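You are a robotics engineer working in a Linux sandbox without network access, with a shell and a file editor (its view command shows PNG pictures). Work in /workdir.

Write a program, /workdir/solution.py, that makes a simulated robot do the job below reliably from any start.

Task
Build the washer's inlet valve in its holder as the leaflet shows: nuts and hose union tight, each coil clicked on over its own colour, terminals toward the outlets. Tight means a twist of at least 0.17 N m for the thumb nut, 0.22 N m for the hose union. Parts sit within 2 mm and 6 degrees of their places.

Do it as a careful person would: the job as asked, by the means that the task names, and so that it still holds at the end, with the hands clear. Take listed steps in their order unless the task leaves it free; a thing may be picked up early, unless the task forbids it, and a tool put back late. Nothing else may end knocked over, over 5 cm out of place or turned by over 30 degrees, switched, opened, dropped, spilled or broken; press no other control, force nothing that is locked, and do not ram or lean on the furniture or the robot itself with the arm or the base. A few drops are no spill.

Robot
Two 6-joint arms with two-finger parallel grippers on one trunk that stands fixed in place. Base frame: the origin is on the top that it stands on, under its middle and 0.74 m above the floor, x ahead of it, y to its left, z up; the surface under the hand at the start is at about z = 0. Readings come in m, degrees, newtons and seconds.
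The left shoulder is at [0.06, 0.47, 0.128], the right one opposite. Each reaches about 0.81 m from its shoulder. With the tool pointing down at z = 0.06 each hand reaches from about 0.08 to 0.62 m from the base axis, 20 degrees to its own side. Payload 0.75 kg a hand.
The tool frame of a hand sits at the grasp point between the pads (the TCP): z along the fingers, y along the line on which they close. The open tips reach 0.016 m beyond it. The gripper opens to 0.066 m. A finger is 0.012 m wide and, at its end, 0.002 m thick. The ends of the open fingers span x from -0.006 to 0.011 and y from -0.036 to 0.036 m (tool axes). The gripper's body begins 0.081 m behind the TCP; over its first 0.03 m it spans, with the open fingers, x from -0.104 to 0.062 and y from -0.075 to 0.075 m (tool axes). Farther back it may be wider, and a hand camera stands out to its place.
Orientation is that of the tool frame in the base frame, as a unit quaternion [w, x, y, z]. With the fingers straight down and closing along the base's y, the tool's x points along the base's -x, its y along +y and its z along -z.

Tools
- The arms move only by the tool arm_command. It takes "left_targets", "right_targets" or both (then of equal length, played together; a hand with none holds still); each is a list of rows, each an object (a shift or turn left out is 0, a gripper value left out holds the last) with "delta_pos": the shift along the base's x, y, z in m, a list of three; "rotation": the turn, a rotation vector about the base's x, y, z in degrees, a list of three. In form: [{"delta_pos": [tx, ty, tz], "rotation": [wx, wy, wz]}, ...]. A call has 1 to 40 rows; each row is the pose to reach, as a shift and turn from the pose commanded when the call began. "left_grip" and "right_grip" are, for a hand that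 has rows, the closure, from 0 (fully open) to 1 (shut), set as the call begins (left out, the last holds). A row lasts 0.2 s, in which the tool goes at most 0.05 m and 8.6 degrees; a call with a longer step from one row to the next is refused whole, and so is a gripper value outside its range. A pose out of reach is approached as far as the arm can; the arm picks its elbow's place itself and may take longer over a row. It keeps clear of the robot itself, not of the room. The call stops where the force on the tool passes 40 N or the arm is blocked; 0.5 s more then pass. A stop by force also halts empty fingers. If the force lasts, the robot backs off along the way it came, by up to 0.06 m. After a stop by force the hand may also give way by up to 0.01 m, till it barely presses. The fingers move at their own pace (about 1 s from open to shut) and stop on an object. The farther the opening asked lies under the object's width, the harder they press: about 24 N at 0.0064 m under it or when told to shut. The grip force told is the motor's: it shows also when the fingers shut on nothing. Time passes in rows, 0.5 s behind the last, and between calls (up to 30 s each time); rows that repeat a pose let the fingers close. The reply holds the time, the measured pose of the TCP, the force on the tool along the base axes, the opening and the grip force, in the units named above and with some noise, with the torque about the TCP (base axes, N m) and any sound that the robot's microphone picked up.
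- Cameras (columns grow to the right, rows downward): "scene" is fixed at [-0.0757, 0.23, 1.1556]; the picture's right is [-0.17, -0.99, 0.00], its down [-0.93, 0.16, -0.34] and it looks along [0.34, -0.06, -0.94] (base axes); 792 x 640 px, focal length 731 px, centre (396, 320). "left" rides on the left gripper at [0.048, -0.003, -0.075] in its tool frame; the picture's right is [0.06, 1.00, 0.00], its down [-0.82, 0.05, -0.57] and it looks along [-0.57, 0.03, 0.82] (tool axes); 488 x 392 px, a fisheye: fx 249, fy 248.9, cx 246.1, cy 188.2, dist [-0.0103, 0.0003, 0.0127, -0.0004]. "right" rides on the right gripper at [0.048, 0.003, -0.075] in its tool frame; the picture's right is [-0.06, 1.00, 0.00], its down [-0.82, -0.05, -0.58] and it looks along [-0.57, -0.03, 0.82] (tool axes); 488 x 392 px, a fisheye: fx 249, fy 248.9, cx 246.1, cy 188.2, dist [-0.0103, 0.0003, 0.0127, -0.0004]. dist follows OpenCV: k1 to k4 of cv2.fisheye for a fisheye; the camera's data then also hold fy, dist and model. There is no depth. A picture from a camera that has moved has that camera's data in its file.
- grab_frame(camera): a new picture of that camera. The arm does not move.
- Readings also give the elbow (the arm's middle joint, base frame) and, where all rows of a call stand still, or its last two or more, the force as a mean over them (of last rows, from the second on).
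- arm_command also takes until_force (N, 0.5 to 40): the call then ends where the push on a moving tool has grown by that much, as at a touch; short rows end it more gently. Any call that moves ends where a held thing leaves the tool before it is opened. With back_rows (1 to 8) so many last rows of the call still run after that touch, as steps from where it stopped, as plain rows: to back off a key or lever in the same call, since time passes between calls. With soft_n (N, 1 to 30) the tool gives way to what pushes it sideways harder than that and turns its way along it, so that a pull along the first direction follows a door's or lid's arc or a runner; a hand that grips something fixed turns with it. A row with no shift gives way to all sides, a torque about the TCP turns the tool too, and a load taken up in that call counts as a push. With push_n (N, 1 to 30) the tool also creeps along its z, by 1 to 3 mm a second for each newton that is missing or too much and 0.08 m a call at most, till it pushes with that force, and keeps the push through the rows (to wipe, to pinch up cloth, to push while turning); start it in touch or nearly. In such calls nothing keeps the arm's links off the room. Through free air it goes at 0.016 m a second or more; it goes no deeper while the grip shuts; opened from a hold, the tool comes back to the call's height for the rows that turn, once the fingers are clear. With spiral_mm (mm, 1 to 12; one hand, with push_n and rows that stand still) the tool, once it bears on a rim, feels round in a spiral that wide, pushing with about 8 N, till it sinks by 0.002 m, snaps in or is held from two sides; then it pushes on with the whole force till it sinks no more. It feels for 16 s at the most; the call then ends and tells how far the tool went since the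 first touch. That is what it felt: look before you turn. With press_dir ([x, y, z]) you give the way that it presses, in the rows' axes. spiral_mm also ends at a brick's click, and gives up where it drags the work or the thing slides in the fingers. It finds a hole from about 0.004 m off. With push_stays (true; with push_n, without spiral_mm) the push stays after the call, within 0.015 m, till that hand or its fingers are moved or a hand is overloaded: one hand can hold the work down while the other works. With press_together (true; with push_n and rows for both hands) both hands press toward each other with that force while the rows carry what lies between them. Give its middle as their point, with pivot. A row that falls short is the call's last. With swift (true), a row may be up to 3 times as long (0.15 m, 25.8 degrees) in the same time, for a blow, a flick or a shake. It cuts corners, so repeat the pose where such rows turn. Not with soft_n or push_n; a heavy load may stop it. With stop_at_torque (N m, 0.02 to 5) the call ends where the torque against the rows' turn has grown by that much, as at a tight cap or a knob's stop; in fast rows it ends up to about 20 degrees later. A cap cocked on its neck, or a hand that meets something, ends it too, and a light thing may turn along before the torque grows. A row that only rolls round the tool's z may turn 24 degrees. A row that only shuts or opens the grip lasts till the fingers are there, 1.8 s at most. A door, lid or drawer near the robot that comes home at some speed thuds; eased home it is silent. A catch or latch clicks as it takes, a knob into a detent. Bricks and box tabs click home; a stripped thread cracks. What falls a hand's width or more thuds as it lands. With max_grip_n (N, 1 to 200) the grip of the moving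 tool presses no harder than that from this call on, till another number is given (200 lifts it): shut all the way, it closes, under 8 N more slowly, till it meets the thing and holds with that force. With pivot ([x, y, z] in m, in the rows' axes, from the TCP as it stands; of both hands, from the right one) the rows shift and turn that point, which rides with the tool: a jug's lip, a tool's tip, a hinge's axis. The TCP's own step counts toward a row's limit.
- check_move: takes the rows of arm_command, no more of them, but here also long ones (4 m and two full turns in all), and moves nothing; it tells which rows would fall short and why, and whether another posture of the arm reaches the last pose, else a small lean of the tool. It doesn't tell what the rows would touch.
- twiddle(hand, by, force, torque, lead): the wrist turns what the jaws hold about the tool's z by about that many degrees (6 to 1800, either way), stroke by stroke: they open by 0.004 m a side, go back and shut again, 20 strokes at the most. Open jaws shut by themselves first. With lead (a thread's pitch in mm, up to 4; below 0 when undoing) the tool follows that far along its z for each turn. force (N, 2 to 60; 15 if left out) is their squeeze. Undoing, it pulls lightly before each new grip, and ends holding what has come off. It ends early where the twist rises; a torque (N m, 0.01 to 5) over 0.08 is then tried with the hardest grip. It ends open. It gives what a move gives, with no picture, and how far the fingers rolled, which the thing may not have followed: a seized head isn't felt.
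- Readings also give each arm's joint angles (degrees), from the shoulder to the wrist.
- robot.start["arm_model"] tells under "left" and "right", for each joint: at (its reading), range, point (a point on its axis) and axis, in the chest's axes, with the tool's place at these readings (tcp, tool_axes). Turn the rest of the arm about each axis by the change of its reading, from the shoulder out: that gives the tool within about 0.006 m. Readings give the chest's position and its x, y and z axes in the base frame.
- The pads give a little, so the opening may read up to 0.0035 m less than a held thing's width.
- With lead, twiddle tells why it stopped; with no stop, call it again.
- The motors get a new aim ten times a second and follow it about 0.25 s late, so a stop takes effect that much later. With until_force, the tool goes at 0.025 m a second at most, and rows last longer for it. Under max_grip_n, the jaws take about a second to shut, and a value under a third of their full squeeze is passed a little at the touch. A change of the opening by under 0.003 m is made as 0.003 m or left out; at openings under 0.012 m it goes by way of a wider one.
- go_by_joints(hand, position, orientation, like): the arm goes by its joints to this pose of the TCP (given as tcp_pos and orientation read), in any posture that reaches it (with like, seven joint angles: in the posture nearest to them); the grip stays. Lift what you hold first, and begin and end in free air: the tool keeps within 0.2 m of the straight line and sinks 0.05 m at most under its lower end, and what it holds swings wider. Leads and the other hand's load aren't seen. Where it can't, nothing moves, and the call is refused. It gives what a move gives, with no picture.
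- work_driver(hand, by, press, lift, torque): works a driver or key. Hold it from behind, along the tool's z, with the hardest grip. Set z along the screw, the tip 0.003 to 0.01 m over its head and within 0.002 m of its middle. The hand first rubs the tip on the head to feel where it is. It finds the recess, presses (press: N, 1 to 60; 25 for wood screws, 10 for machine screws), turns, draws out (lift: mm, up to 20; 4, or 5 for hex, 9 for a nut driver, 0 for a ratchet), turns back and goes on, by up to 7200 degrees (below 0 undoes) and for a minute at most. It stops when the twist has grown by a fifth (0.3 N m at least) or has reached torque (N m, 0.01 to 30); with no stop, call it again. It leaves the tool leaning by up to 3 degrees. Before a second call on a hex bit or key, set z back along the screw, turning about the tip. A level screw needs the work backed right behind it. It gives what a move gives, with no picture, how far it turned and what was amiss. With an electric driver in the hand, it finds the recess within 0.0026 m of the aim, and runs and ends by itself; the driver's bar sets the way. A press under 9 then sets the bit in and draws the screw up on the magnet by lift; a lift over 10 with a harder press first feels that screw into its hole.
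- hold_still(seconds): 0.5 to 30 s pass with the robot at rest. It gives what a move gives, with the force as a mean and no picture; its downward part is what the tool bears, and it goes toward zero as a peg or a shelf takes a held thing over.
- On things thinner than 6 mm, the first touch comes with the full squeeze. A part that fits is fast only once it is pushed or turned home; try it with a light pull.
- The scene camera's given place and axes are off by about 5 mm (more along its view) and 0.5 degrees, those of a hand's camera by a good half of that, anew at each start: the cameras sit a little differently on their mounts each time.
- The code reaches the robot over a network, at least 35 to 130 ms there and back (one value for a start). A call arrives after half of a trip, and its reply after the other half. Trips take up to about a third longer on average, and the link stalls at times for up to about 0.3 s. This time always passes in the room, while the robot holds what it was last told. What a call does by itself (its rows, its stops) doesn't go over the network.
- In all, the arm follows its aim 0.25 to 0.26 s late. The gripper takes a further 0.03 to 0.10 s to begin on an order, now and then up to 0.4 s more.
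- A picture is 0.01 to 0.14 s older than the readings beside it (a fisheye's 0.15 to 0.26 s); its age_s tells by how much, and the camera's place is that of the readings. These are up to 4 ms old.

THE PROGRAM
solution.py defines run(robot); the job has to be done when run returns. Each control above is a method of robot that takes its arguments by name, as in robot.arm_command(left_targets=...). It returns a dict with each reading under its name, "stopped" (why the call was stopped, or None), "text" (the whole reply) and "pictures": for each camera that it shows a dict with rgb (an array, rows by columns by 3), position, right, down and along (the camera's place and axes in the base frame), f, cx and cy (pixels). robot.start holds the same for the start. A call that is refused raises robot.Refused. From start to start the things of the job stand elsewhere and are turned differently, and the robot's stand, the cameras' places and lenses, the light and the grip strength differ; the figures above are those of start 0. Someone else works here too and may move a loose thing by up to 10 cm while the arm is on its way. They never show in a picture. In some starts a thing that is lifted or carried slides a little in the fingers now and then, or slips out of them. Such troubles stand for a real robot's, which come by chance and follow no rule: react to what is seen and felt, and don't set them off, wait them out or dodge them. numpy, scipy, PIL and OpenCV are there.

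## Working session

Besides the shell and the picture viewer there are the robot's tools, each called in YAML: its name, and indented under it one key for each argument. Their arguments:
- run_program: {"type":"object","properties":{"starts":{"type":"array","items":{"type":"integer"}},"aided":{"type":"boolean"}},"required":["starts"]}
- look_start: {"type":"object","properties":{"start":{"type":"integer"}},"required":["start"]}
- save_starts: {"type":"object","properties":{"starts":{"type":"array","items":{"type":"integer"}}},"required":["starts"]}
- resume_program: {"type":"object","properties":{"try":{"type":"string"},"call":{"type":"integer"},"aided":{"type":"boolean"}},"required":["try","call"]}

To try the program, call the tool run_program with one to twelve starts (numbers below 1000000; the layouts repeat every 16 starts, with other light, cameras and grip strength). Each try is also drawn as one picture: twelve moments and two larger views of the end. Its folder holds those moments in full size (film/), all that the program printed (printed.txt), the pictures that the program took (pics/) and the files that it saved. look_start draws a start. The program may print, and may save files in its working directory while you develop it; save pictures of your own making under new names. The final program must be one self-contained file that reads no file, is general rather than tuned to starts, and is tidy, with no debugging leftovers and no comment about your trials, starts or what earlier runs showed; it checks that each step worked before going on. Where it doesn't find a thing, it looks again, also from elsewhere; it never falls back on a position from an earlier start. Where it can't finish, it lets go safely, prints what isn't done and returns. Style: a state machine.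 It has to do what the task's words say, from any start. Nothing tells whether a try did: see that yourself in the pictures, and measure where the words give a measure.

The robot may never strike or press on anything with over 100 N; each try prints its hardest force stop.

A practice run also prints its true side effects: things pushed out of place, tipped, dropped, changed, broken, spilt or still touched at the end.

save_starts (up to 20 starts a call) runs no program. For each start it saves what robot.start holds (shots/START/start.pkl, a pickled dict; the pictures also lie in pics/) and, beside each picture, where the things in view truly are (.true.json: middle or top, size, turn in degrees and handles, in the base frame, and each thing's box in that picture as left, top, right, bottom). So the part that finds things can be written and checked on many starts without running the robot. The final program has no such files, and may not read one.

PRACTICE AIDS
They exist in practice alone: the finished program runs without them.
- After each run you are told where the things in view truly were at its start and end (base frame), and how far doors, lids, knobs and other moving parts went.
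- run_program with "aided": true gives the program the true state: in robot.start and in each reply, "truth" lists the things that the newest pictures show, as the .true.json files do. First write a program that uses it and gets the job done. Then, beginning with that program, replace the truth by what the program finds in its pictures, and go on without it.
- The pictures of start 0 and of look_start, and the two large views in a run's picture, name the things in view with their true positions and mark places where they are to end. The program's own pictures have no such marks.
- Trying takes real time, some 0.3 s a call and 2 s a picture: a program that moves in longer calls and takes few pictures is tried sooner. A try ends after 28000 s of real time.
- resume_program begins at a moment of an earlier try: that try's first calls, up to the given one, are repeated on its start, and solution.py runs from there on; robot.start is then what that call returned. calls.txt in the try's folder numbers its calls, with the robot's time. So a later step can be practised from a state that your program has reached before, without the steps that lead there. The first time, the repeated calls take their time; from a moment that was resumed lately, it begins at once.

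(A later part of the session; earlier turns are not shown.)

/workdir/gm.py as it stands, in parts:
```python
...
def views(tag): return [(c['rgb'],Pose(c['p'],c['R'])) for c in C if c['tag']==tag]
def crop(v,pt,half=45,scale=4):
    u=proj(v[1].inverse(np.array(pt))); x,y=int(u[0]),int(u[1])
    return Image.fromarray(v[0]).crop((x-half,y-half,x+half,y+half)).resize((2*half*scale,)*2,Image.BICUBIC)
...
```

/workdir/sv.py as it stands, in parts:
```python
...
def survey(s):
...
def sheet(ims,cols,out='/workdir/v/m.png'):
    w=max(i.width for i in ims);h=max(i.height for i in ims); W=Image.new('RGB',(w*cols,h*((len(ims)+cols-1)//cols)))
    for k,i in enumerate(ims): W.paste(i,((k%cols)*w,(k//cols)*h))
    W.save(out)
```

```bash
cd /workdir && cat exp/rec.py exp/e10.py off.py sv.py dev.py gm.py mont.py; cat exp/e9.py; ls runs; ls v | head -50
```

```text
# ---- development recorder
import pickle as _pk, traceback as _tb, time as _time
class Rec:
    def __init__(s, robot):
        s._r = robot; s.start = robot.start; s.Refused = robot.Refused; s.log = []; s.n = 0
    def __getattr__(s, name):
        f = getattr(s._r, name)
        def g(**k):
            r = f(**k); s.n += 1
            s.log.append({'n': s.n, 'call': name, 'args': k, 'reply': r}); return r
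        return g
    def note(s, **k): s.log.append({'n': s.n, 'call': 'note', **k})
    def save(s): _pk.dump({'start': s.start, 'log': s.log}, open('log.pkl', 'wb'))
def run(robot):
    rec = Rec(robot); globals()['REC'] = rec
    np.set_printoptions(precision=2, suppress=True, linewidth=200)
    try: main(rec)
    except Exception: print(_tb.format_exc()[-1500:])
    rec.save()
SURVEY = {
    "left": [(.45, -60, .14, 0, -20), (.5, -60, .14, -120, -20), (.4, -60, .14, -40, -20), (.4, -60, .1, 80, -20), (.5, -75, .14, 80, -20),
             (.45, -70, .08, 40, 0), (.3, -75, .14, -120, -20), (.3, -80, .09, 0, 25), (.25, -90, .14, 40, -20), (.2, -105, .14, 40, -20),
             (.25, -60, .09, -60, 0), (.35, -45, .1, 40, 25), (.3, -45, .14, -40, -20), (.25, -30, .14, -80, -20), (.25, -15, .14, -120, -20),
             (.25, -15, .14, -80, -20), (.25, -15, .14, 120, -20), (.25, -30, .14, 120, -20)],
    "right": [(.45, 45, .14, 40, -20), (.5, 45, .1, 40, -20), (.5, 30, .1, 40, -20), (.4, 30, .09, 40, 25), (.45, 30, .1, 0, -20),
              (.45, 45, .1, 0, -20), (.5, 45, .1, -40, -20), (.5, 45, .14, -120, -20), (.55, 60, .09, 0, 25), (.5, 75, .14, -80, -20),
              (.45, 75, .14, -120, -20), (.3, 75, .14, -120, -20), (.2, 75, .14, -80, -20), (.25, 75, .14, 0, -20), (.32, 80, .14, 0, -20),
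              (.35, 55, .09, 60, 0), (.3, 35, .12, -40, 0)]}
def main(robot):
    L,R=Arm(robot,'left'),Arm(robot,'right')
    def P(a,r,az,z,hd,pitch): return a.unpolar([r,az*DEG,z,hd*DEG,0,-pitch*DEG*0,0]) if 0 else Pose(np.r_[a.shoulder[:2]+r*np.array([np.cos(az*DEG),np.sin(az*DEG)]),z],hand_axes((az+hd)*DEG,pitch*DEG))
    R.move(P(R,.26,20,.2,0,0))
    for a,b in((L,R),(R,L)):
        a.read(b.reply)
        for p in SURVEY[a.side]:
            try: a.move(P(a,*p))
            except Trouble as e: print(p,e,a.reply['text'][-900:] if 0 else [l for l in a.reply['text'].split('\n') if 'reach' in l]); continue
            a.view(); robot.note(kind='cal',side=a.side,p=p)
        a.move(P(a,.24,-35 if a is L else 20,.2,0,0))
    robot.grab_frame(camera='scene')
# offline helpers: replay logs with the src code
import sys,pickle,glob,time,json
for f in sorted(glob.glob('/workdir/src/[a-y]_*.py')): exec(compile(open(f).read(),f,'exec'))
np.set_printoptions(precision=2,suppress=True,linewidth=200)
class Fake:
    def __init__(s,start): s.start=start
def load(run):
    d=pickle.load(open(glob.glob(f'/workdir/runs/{run}*/log.pkl')[0],'rb')); return d['start'],d['log']
def replay(run):
    """arms and the list of (n, view, following notes)"""
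    start,log=load(run); r=Fake(start); arms={s:Arm(r,s) for s in('left','right')}; out=[]
    for e in log:
        if e['call']=='note':
            if out: out[-1].notes.append(e)
            continue
        rep=e['reply']
        if 'left_tcp_pos' in rep:
            for a in arms.values(): a.read(rep)
        if e['call']=='grab_frame' and e['args']['camera']!='scene':
            c=e['args']['camera']; v=View(rep['pictures'][c],arms.get(c)); v.n=e['n']; v.notes=[]; v.pic=rep['pictures'][c]; out.append(v)
    return arms,out,log
from off import *
import os
from PIL import Image,ImageDraw
STARTS=[17,18,19,20,22,23,24,26,27,28,30,31]
def survey(s):
    arms,V,log=replay(f'012_start{s}'); A=[arms['left'],arms['right']]; f=f'/workdir/v/cal{s}.pkl'
    if os.path.exists(f):
        for a,e in zip(A,pickle.load(open(f,'rb'))): a.chain,a.mount=with_errors(a,e)
        for v in V: v.place()
    else:
        n=calibrate(A,V); e,w,size=calibrate.info; pickle.dump(e,open(f,'wb'))
        print(s,n,'%.2f'%np.median(size),*[f'| {np.degrees(y[:6])} {np.degrees(y[9:11])} {y[11:14]*1000}' for y in e])
    return A,V
def truth(s):
    T={}
    for c in('scene','left','right'):
        for t in json.load(open(f'/workdir/shots/{s%16}/pics/000_{c}.true.json'))['things']: T[tuple(t['centre'])]=t
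    return list(T.values())
def sheet(ims,cols,out='/workdir/v/m.png'):
    w=max(i.width for i in ims);h=max(i.height for i in ims); W=Image.new('RGB',(w*cols,h*((len(ims)+cols-1)//cols)))
    for k,i in enumerate(ims): W.paste(i,((k%cols)*w,(k//cols)*h))
    W.save(out)
import sys,pickle,glob,time
for f in sorted(glob.glob('/workdir/src/[a-c]_*.py')): exec(compile(open(f).read(),f,'exec'))
from geo import proj,unproj,pics,campose
from PIL import Image,ImageDraw
np.set_printoptions(precision=2,suppress=True,linewidth=200)
def fingermask(rgb):
    g=cv2.GaussianBlur(rgb.astype(np.float32).max(2),(0,0),1)
    m=(g<55).astype(np.uint8); n,lab,st,_=cv2.connectedComponentsWithStats(m)
    m=np.isin(lab,[i for i in range(1,n) if st[i,4]>3000]).astype(np.uint8)
    return cv2.dilate(m,np.ones((9,9)))>0
def measure(img,uv,nrm,reach,thr=3):
    s=np.arange(-reach-1.5,reach+1.51,.5); tan=nrm[:,::-1]*[1,-1]
    pr=sum(cv2.remap(img,(uv[:,None]+s[None,:,None]*nrm[:,None]+k*tan[:,None]).astype(np.float32),None,cv2.INTER_CUBIC,borderMode=cv2.BORDER_REPLICATE) for k in(-1,0,1))/3
    g=np.linalg.norm(pr[:,2:]-pr[:,:-2],axis=2); s=s[1:-1]
    pk=(g[:,1:-1]>=g[:,:-2])&(g[:,1:-1]>g[:,2:]); sc=np.sqrt(g[:,1:-1])*pk*np.exp(-.5*(s[1:-1]/reach*1.3)**2)
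    k=sc.argmax(1)+1; i=np.arange(len(uv)); a,b,c=g[i,k-1],g[i,k],g[i,k+1]
    return s[k]+.25*(a-c)/(a-2*b+c-1e-6),b*(sc.max(1)>0)
def samples(shape,T,step):
    eye=T.inverse.p; P,D=joined([p.edges(eye,step) for p in shape]); return P,D,eye
def fitdims(make,prm,views,obj,free_cam=True,step=2*MM,reaches=(8,6,4,3,2,2,1.5,1.5),fixed=(),objfree=(0,1,5),camsig=(1e-3,.003),quiet=False):
    """views: list of (rgb,Pose). obj Pose."""
    names=[k for k in prm if k not in fixed]; p0=dict(prm); prm=dict(prm); cams=[v[1] for v in views]; n=len(views); N=len(names)+6+6*n
    imgs=[cv2.GaussianBlur(v[0].astype(np.float32),(0,0),.6) for v in views]; masks=[fingermask(v[0]) for v in views]
    for reach in reaches:
        H=np.zeros((N,N));g=np.zeros(N);E=[]
        sh=make(**prm); shp=[make(**{**prm,k:prm[k]+1e-3}) for k in names]
        for i in range(n):
            T=cams[i].inverse@obj; P,D,eye=samples(sh,T,step); uv=proj(T(P)); t=unit(proj(T(P+D*1e-4))-uv+1e-12); nr=t[:,::-1]*[1,-1]
            ok=~hidden(sh,eye,P)&(uv>6).all(1)&(uv<[482,386]).all(1); ui=np.clip(uv.round().astype(int),0,[487,391]); ok&=~masks[i][ui[:,1],ui[:,0]]
            if ok.sum()<5: continue
            d,m=measure(imgs[i],uv[ok],nr[ok],reach); J=np.zeros((ok.sum(),N)); f=lambda u:((u-uv)*nr).sum(1)[ok]
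            for j,s in enumerate(shp):
                Q=samples(s,T,step)[0]
                if len(Q)==len(P): J[:,j]=f(proj(T(Q)))/1e-3
            for j in range(6):
                e=np.zeros(6);e[j]=1e-6
                J[:,len(names)+j]=f(proj((cams[i].inverse@obj.moved(e[:3],e[3:]))(P)))/1e-6
                J[:,len(names)+6+6*i+j]=f(proj((cams[i].moved(e[:3],e[3:]).inverse@obj)(P)))/1e-6
            w=np.clip(m/25,0,1)**2/(1+(d/(reach*.3))**2)**2; H+=J.T@(J*w[:,None]); g+=J.T@(w*d); E.append(d[m>15])
        pw=np.r_[np.ones(len(names))/3**2,[1e2 if j in objfree else 1e14 for j in range(6)],np.tile([camsig[0]**-2]*3+[camsig[1]**-2]*3,n)*(1 if free_cam else 1e6)]*4
        dev=np.r_[[prm[k]-p0[k] for k in names],np.zeros(6),np.concatenate([v[1].way_to(c) for v,c in zip(views,cams)])]
        x=np.linalg.solve(H+np.diag(pw),g-pw*dev)
        for j,k in enumerate(names): prm[k]+=x[j]
        y=x[len(names):]; obj=obj.moved(y[:3],y[3:6]); cams=[c.moved(y[6+6*i:9+6*i],y[9+6*i:12+6*i]) for i,c in enumerate(cams)]
    if not quiet: print({k:round(float(v),2) for k,v in prm.items()},'obj',obj.p*1000,round(obj.yaw/DEG,2),'mad',np.median(np.abs(np.concatenate(E))).round(2))
    return prm,obj,cams
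def overlay(rgb,cam,items,scale=3,size=None,step=1.5*MM):
    im=Image.fromarray(rgb).resize((rgb.shape[1]*scale,rgb.shape[0]*scale),Image.BICUBIC); d=ImageDraw.Draw(im); U=[]
    for sh,obj in items:
        T=cam.inverse@obj; P,D,eye=samples(sh,T,step); uv=(proj(T(P[~hidden(sh,eye,P)]))+.5)*scale-.5; U.append(uv)
        for u,v in uv: d.rectangle([u-.5,v-.5,u+.5,v+.5],fill=(255,0,255))
    if size:
        U=np.vstack(U); c=(U.min(0)+U.max(0))/2; im=im.crop((int(c[0]-size[0]/2),int(c[1]-size[1]/2),int(c[0]-size[0]/2)+size[0],int(c[1]-size[1]/2)+size[1]))
    return im
def sheet(ims,cols,out='/workdir/v/m.png',labels=None):
    w=max(i.width for i in ims);h=max(i.height for i in ims); W=Image.new('RGB',(w*cols,h*((len(ims)+cols-1)//cols)))
    for k,i in enumerate(ims):
        W.paste(i,((k%cols)*w,(k//cols)*h))
        if labels: ImageDraw.Draw(W).text(((k%cols)*w+2,(k//cols)*h+2),str(labels[k]),fill='yellow')
    W.save(out)
from dev import *
C=pickle.load(open('close.pkl','rb'))
def views(tag): return [(c['rgb'],Pose(c['p'],c['R'])) for c in C if c['tag']==tag]
def crop(v,pt,half=45,scale=4):
    u=proj(v[1].inverse(np.array(pt))); x,y=int(u[0]),int(u[1])
    return Image.fromarray(v[0]).crop((x-half,y-half,x+half,y+half)).resize((2*half*scale,)*2,Image.BICUBIC)
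ims=[]
def go(tag,make,prm,obj,show,sc=3,size=(300,300),step=1*MM,**k):
    vs=views(tag); print(tag,end=' '); 
    p,o,c=fitdims(make,prm,vs,obj,step=step,camsig=(.5e-3,.002),**k)
    for i in show: ims.append(overlay(vs[i][0],c[i],[(make(**p),o)],scale=sc,size=size,step=2*MM))
    return p,o,c
RR=(14,10,8,6,4,3,2,2,1.5,1.5)
def score(shape,obj,vs):
    s=0
    for rgb,cam in vs:
        img=cv2.GaussianBlur(rgb.astype(np.float32),(0,0),1.); T=cam.inverse@obj; P,D,eye=samples(shape,T,2*MM); ok=~hidden(shape,eye,P); P,D=P[ok],D[ok]
        uv=proj(T(P)); t=unit(proj(T(P+D*1e-4))-uv+1e-12); nr=t[:,::-1]*[1,-1]
        g=lambda u:cv2.remap(img,u[:,None].astype(np.float32),None,cv2.INTER_LINEAR)[:,0]
        s+=np.sqrt(np.linalg.norm(g(uv+nr)-g(uv-nr),axis=1)).mean()
    return s
def coarse(tag,shape,obj,r=6):
    vs=views(tag); c=[obj.moved((x*MM,y*MM,0)) for x in np.arange(-r,r+.1,1) for y in np.arange(-r,r+.1,1)]
    return max(c,key=lambda o:score(shape,o,vs))
import sys
from PIL import Image
def mont(files,out,cols=3,scale=1.0,crop=None):
    ims=[Image.open(f).convert('RGB') for f in files]
    if crop: ims=[i.crop(crop) for i in ims]
    ims=[i.resize((int(i.width*scale),int(i.height*scale)),Image.LANCZOS) for i in ims]
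    w=max(i.width for i in ims);h=max(i.height for i in ims)
    W=Image.new('RGB',(w*cols,h*((len(ims)+cols-1)//cols)))
    for k,i in enumerate(ims): W.paste(i,((k%cols)*w,(k//cols)*h))
    W.save(out)
if __name__=='__main__':
    mont(sys.argv[4:],sys.argv[1],int(sys.argv[2]),float(sys.argv[3]))
def main(robot):
    L,R=Arm(robot,'left'),Arm(robot,'right')
    def P(x,y,z,yaw=0,pitch=0): return Pose((x,y,z),hand_axes(yaw*DEG,pitch*DEG))
    def look(a,*p):
        a.move(P(*p)); a.view(); robot.note(kind='cal',side=a.side,p=p)
    def close(a,t,tag,specs,zmin):
        for pitch,yaw,d in specs:
            Rm=hand_axes(yaw*DEG,pitch*DEG); ray=Rm@np.array([-.42,0,.9]); p=np.array(t)-ray*d-Rm@np.array([.048,0,-.075])
            if p[2]<zmin: p=p-ray*(zmin-p[2])/-ray[2]
            g=Pose(p,Rm)
            if not a.reaches(g) or a.plan([g])[-1][2]>155*DEG: print('skip',tag,pitch,yaw); continue
            a.move(g); a.view(); robot.note(kind='close',tag=tag)
        a.move(a.pose.raised(.04))
    L.move(P(.22,.36,.2)); R.read(L.reply)
    for p in [(.3,-.25,.15,0,0),(.42,-.2,.13,40,10),(.4,-.08,.11,0,0),(.36,-.02,.1,70,25),(.3,-.1,.13,110,0),(.2,-.1,.11,0,0),(.14,-.18,.13,90,0),(.2,-.2,.1,150,0),(.25,-.18,.1,-50,0),(.3,-.2,.1,20,-20),(.27,-.1,.1,70,25),(.3,-.2,.11,90,0)]:
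        look(R,*p)
    S=[(0,0,.11),(-18,30,.11),(0,60,.11),(25,60,.11),(40,50,.11),(25,10,.11),(0,120,.11)]
    close(R,(.493,-.064,.016),'plate',[(15,0,.18),(25,0,.13),(25,40,.13),(40,40,.13),(25,70,.13),(10,20,.13)],.05)
    close(R,(.405,-.145,.005),'nut',S,.055); close(R,(.415,-.019,.005),'nut2',[(20,20,.1),(25,60,.1),(40,50,.1),(10,0,.1)],.04)
    close(R,(.358,-.274,.018),'union',S,.065); close(R,(.263,-.257,.013),'coil',S+[(30,0,.11),(10,-40,.11)],.055)
    close(R,(.166,-.124,.025),'plunger',S,.06); close(R,(.118,-.196,.025),'seal',S,.06)
    R.move(P(.25,-.33,.2)); L.read(R.reply)
    L.move(P(.28,.076,.07,0,0))
    for g in (0,.25,.5,.75,1.):
        L.send([L.aim]*7,g); L.view(); robot.note(kind='grip',side='left')
    robot.grab_frame(camera='scene')
    L.move(P(.25,.3,.15))
    for r in (.1,.12,.14,.16,.18,.2):
      for az,hd,pitch in ((-60,-60,0),(-60,0,0),(-60,-150,0),(-60,-60,-15),(0,0,0),(-100,-100,0),(-60,120,0)):
        g=P(.06+r*np.cos(az*DEG),.47+r*np.sin(az*DEG),.012,hd,pitch); w=L.chain.pose(L.aim).way_to(g)
        rep=robot.check_move(left_targets=[{'delta_pos':w[:3].tolist(),'rotation':np.degrees(w[3:]).tolist()}])
        try: q=np.degrees(L.chain.solve(g,np.radians([az+90,-30,150,0,60,0])))
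        except Exception: q=None
        print(r,az,hd,pitch,q,rep['text'][:110].replace('\n',' '))
002_start5
003_start0
004_start0
005_start0
006_start0
006_start1
007_start0
008_start0
009_start11
009_start5
010_start0
011_start0
012_start17
012_start18
012_start19
012_start20
012_start22
012_start23
012_start24
012_start26
012_start27
012_start28
012_start30
012_start31
cal17.pkl
cal18.pkl
cal19.pkl
cal20.pkl
cal22.pkl
cal23.pkl
cal24.pkl
cal26.pkl
cal27.pkl
cal28.pkl
cal30.pkl
cal31.pkl
g0.png
g1.png
g2.png
g3.png
leaf.png
m.png
m2.png
```

View /workdir/start0/pics/000_scene.png

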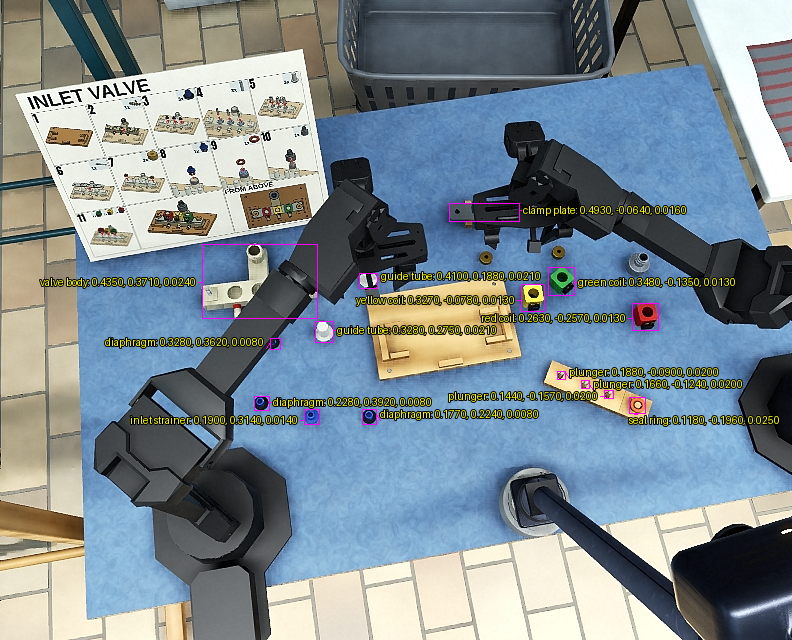

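View /workdir/v/leaf.png

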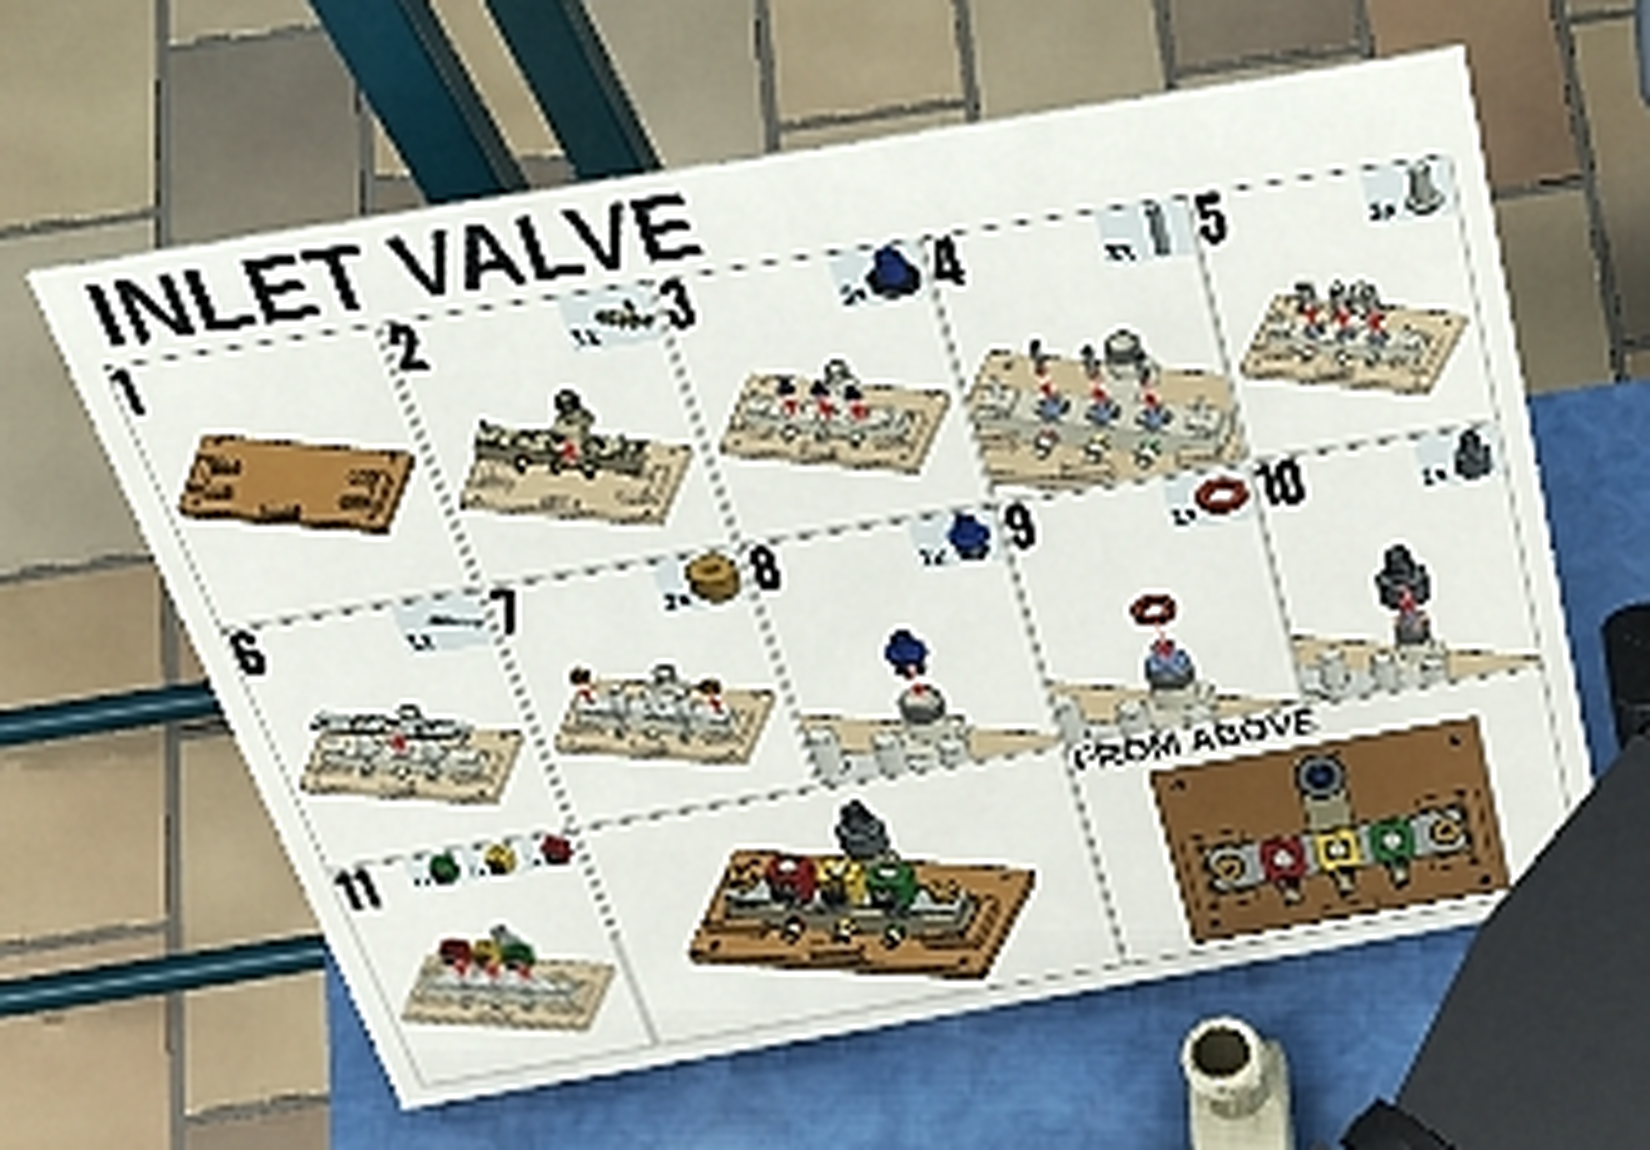

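```bash
cd /workdir && cat > t.py <<'E'
from sv import *
ims=[]
for s,idx in ((17,(3,8,13,20,25,31)),(24,(3,8,13,20,25,31)),(20,(3,8,13,20,25,31))):
    A,V=survey(s)
    ims+=[Image.fromarray(V[i].rgb).resize((325,261)) for i in idx]
sheet(ims,6)
E
python3 t.py
```

```text
(no output)
```

View /workdir/v/m.png

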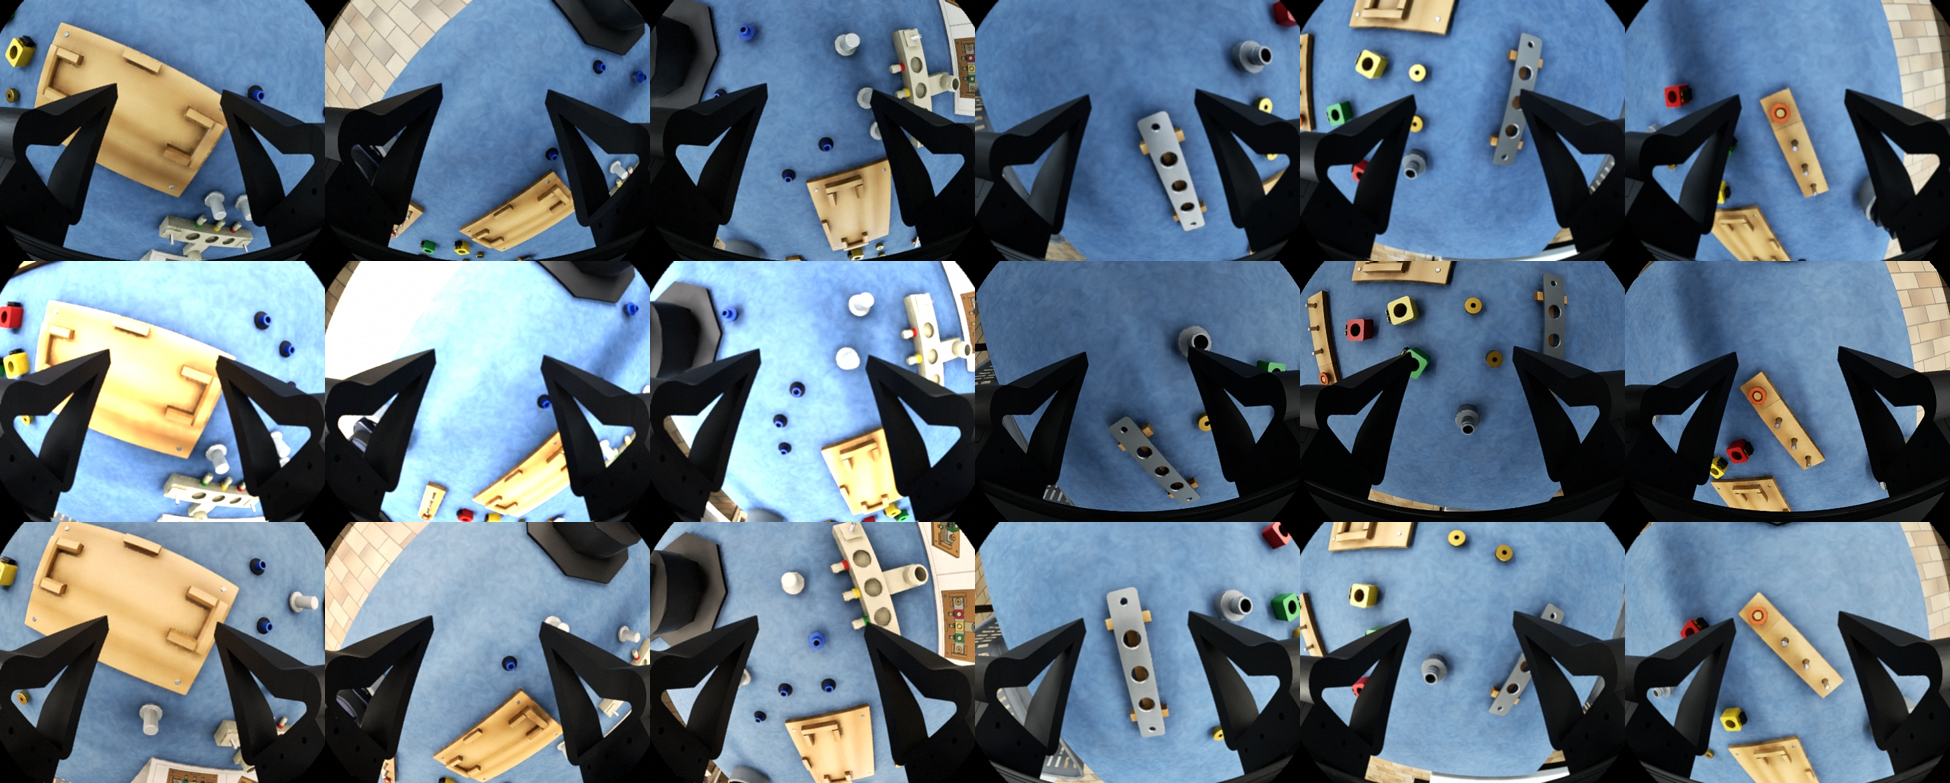

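```bash
cd /workdir && cat > t.py <<'E'
from gm import *
import collections
print(collections.Counter(c['tag'] for c in C))
def cr(tag,i,pt,half):
    v=views(tag)[i]; return crop(v,pt,half,1).resize((330,330),Image.BICUBIC) if 0 else crop(v,pt,half,4).resize((330,330),Image.LANCZOS)
o=[]
for i in (0,2,4): o.append(cr('plunger',i,(.155,-.14,.02),150))
for i in (0,3,4): o.append(cr('seal',i,(.118,-.196,.02),70))
for i in (1,3): o.append(cr('plate',i,(.493,-.064,.016),170))
for i in (0,4): o.append(cr('nut',i,(.405,-.145,.008),45))
for i in (0,4): o.append(cr('union',i,(.358,-.274,.02),70))
for i in (0,2,4,5,6,7): o.append(cr('coil',i,(.263,-.257,.013),70))
sheet(o,6)
E
python3 t.py
```

```text
Counter({'cal': 25, 'holder': 15, 'body': 9, 'coil': 8, 'tube': 7, 'dia': 7, 'nut': 7, 'union': 7, 'plunger': 7, 'plate': 6, 'seal': 6, 'strainer': 4, 'nut2': 4})
```

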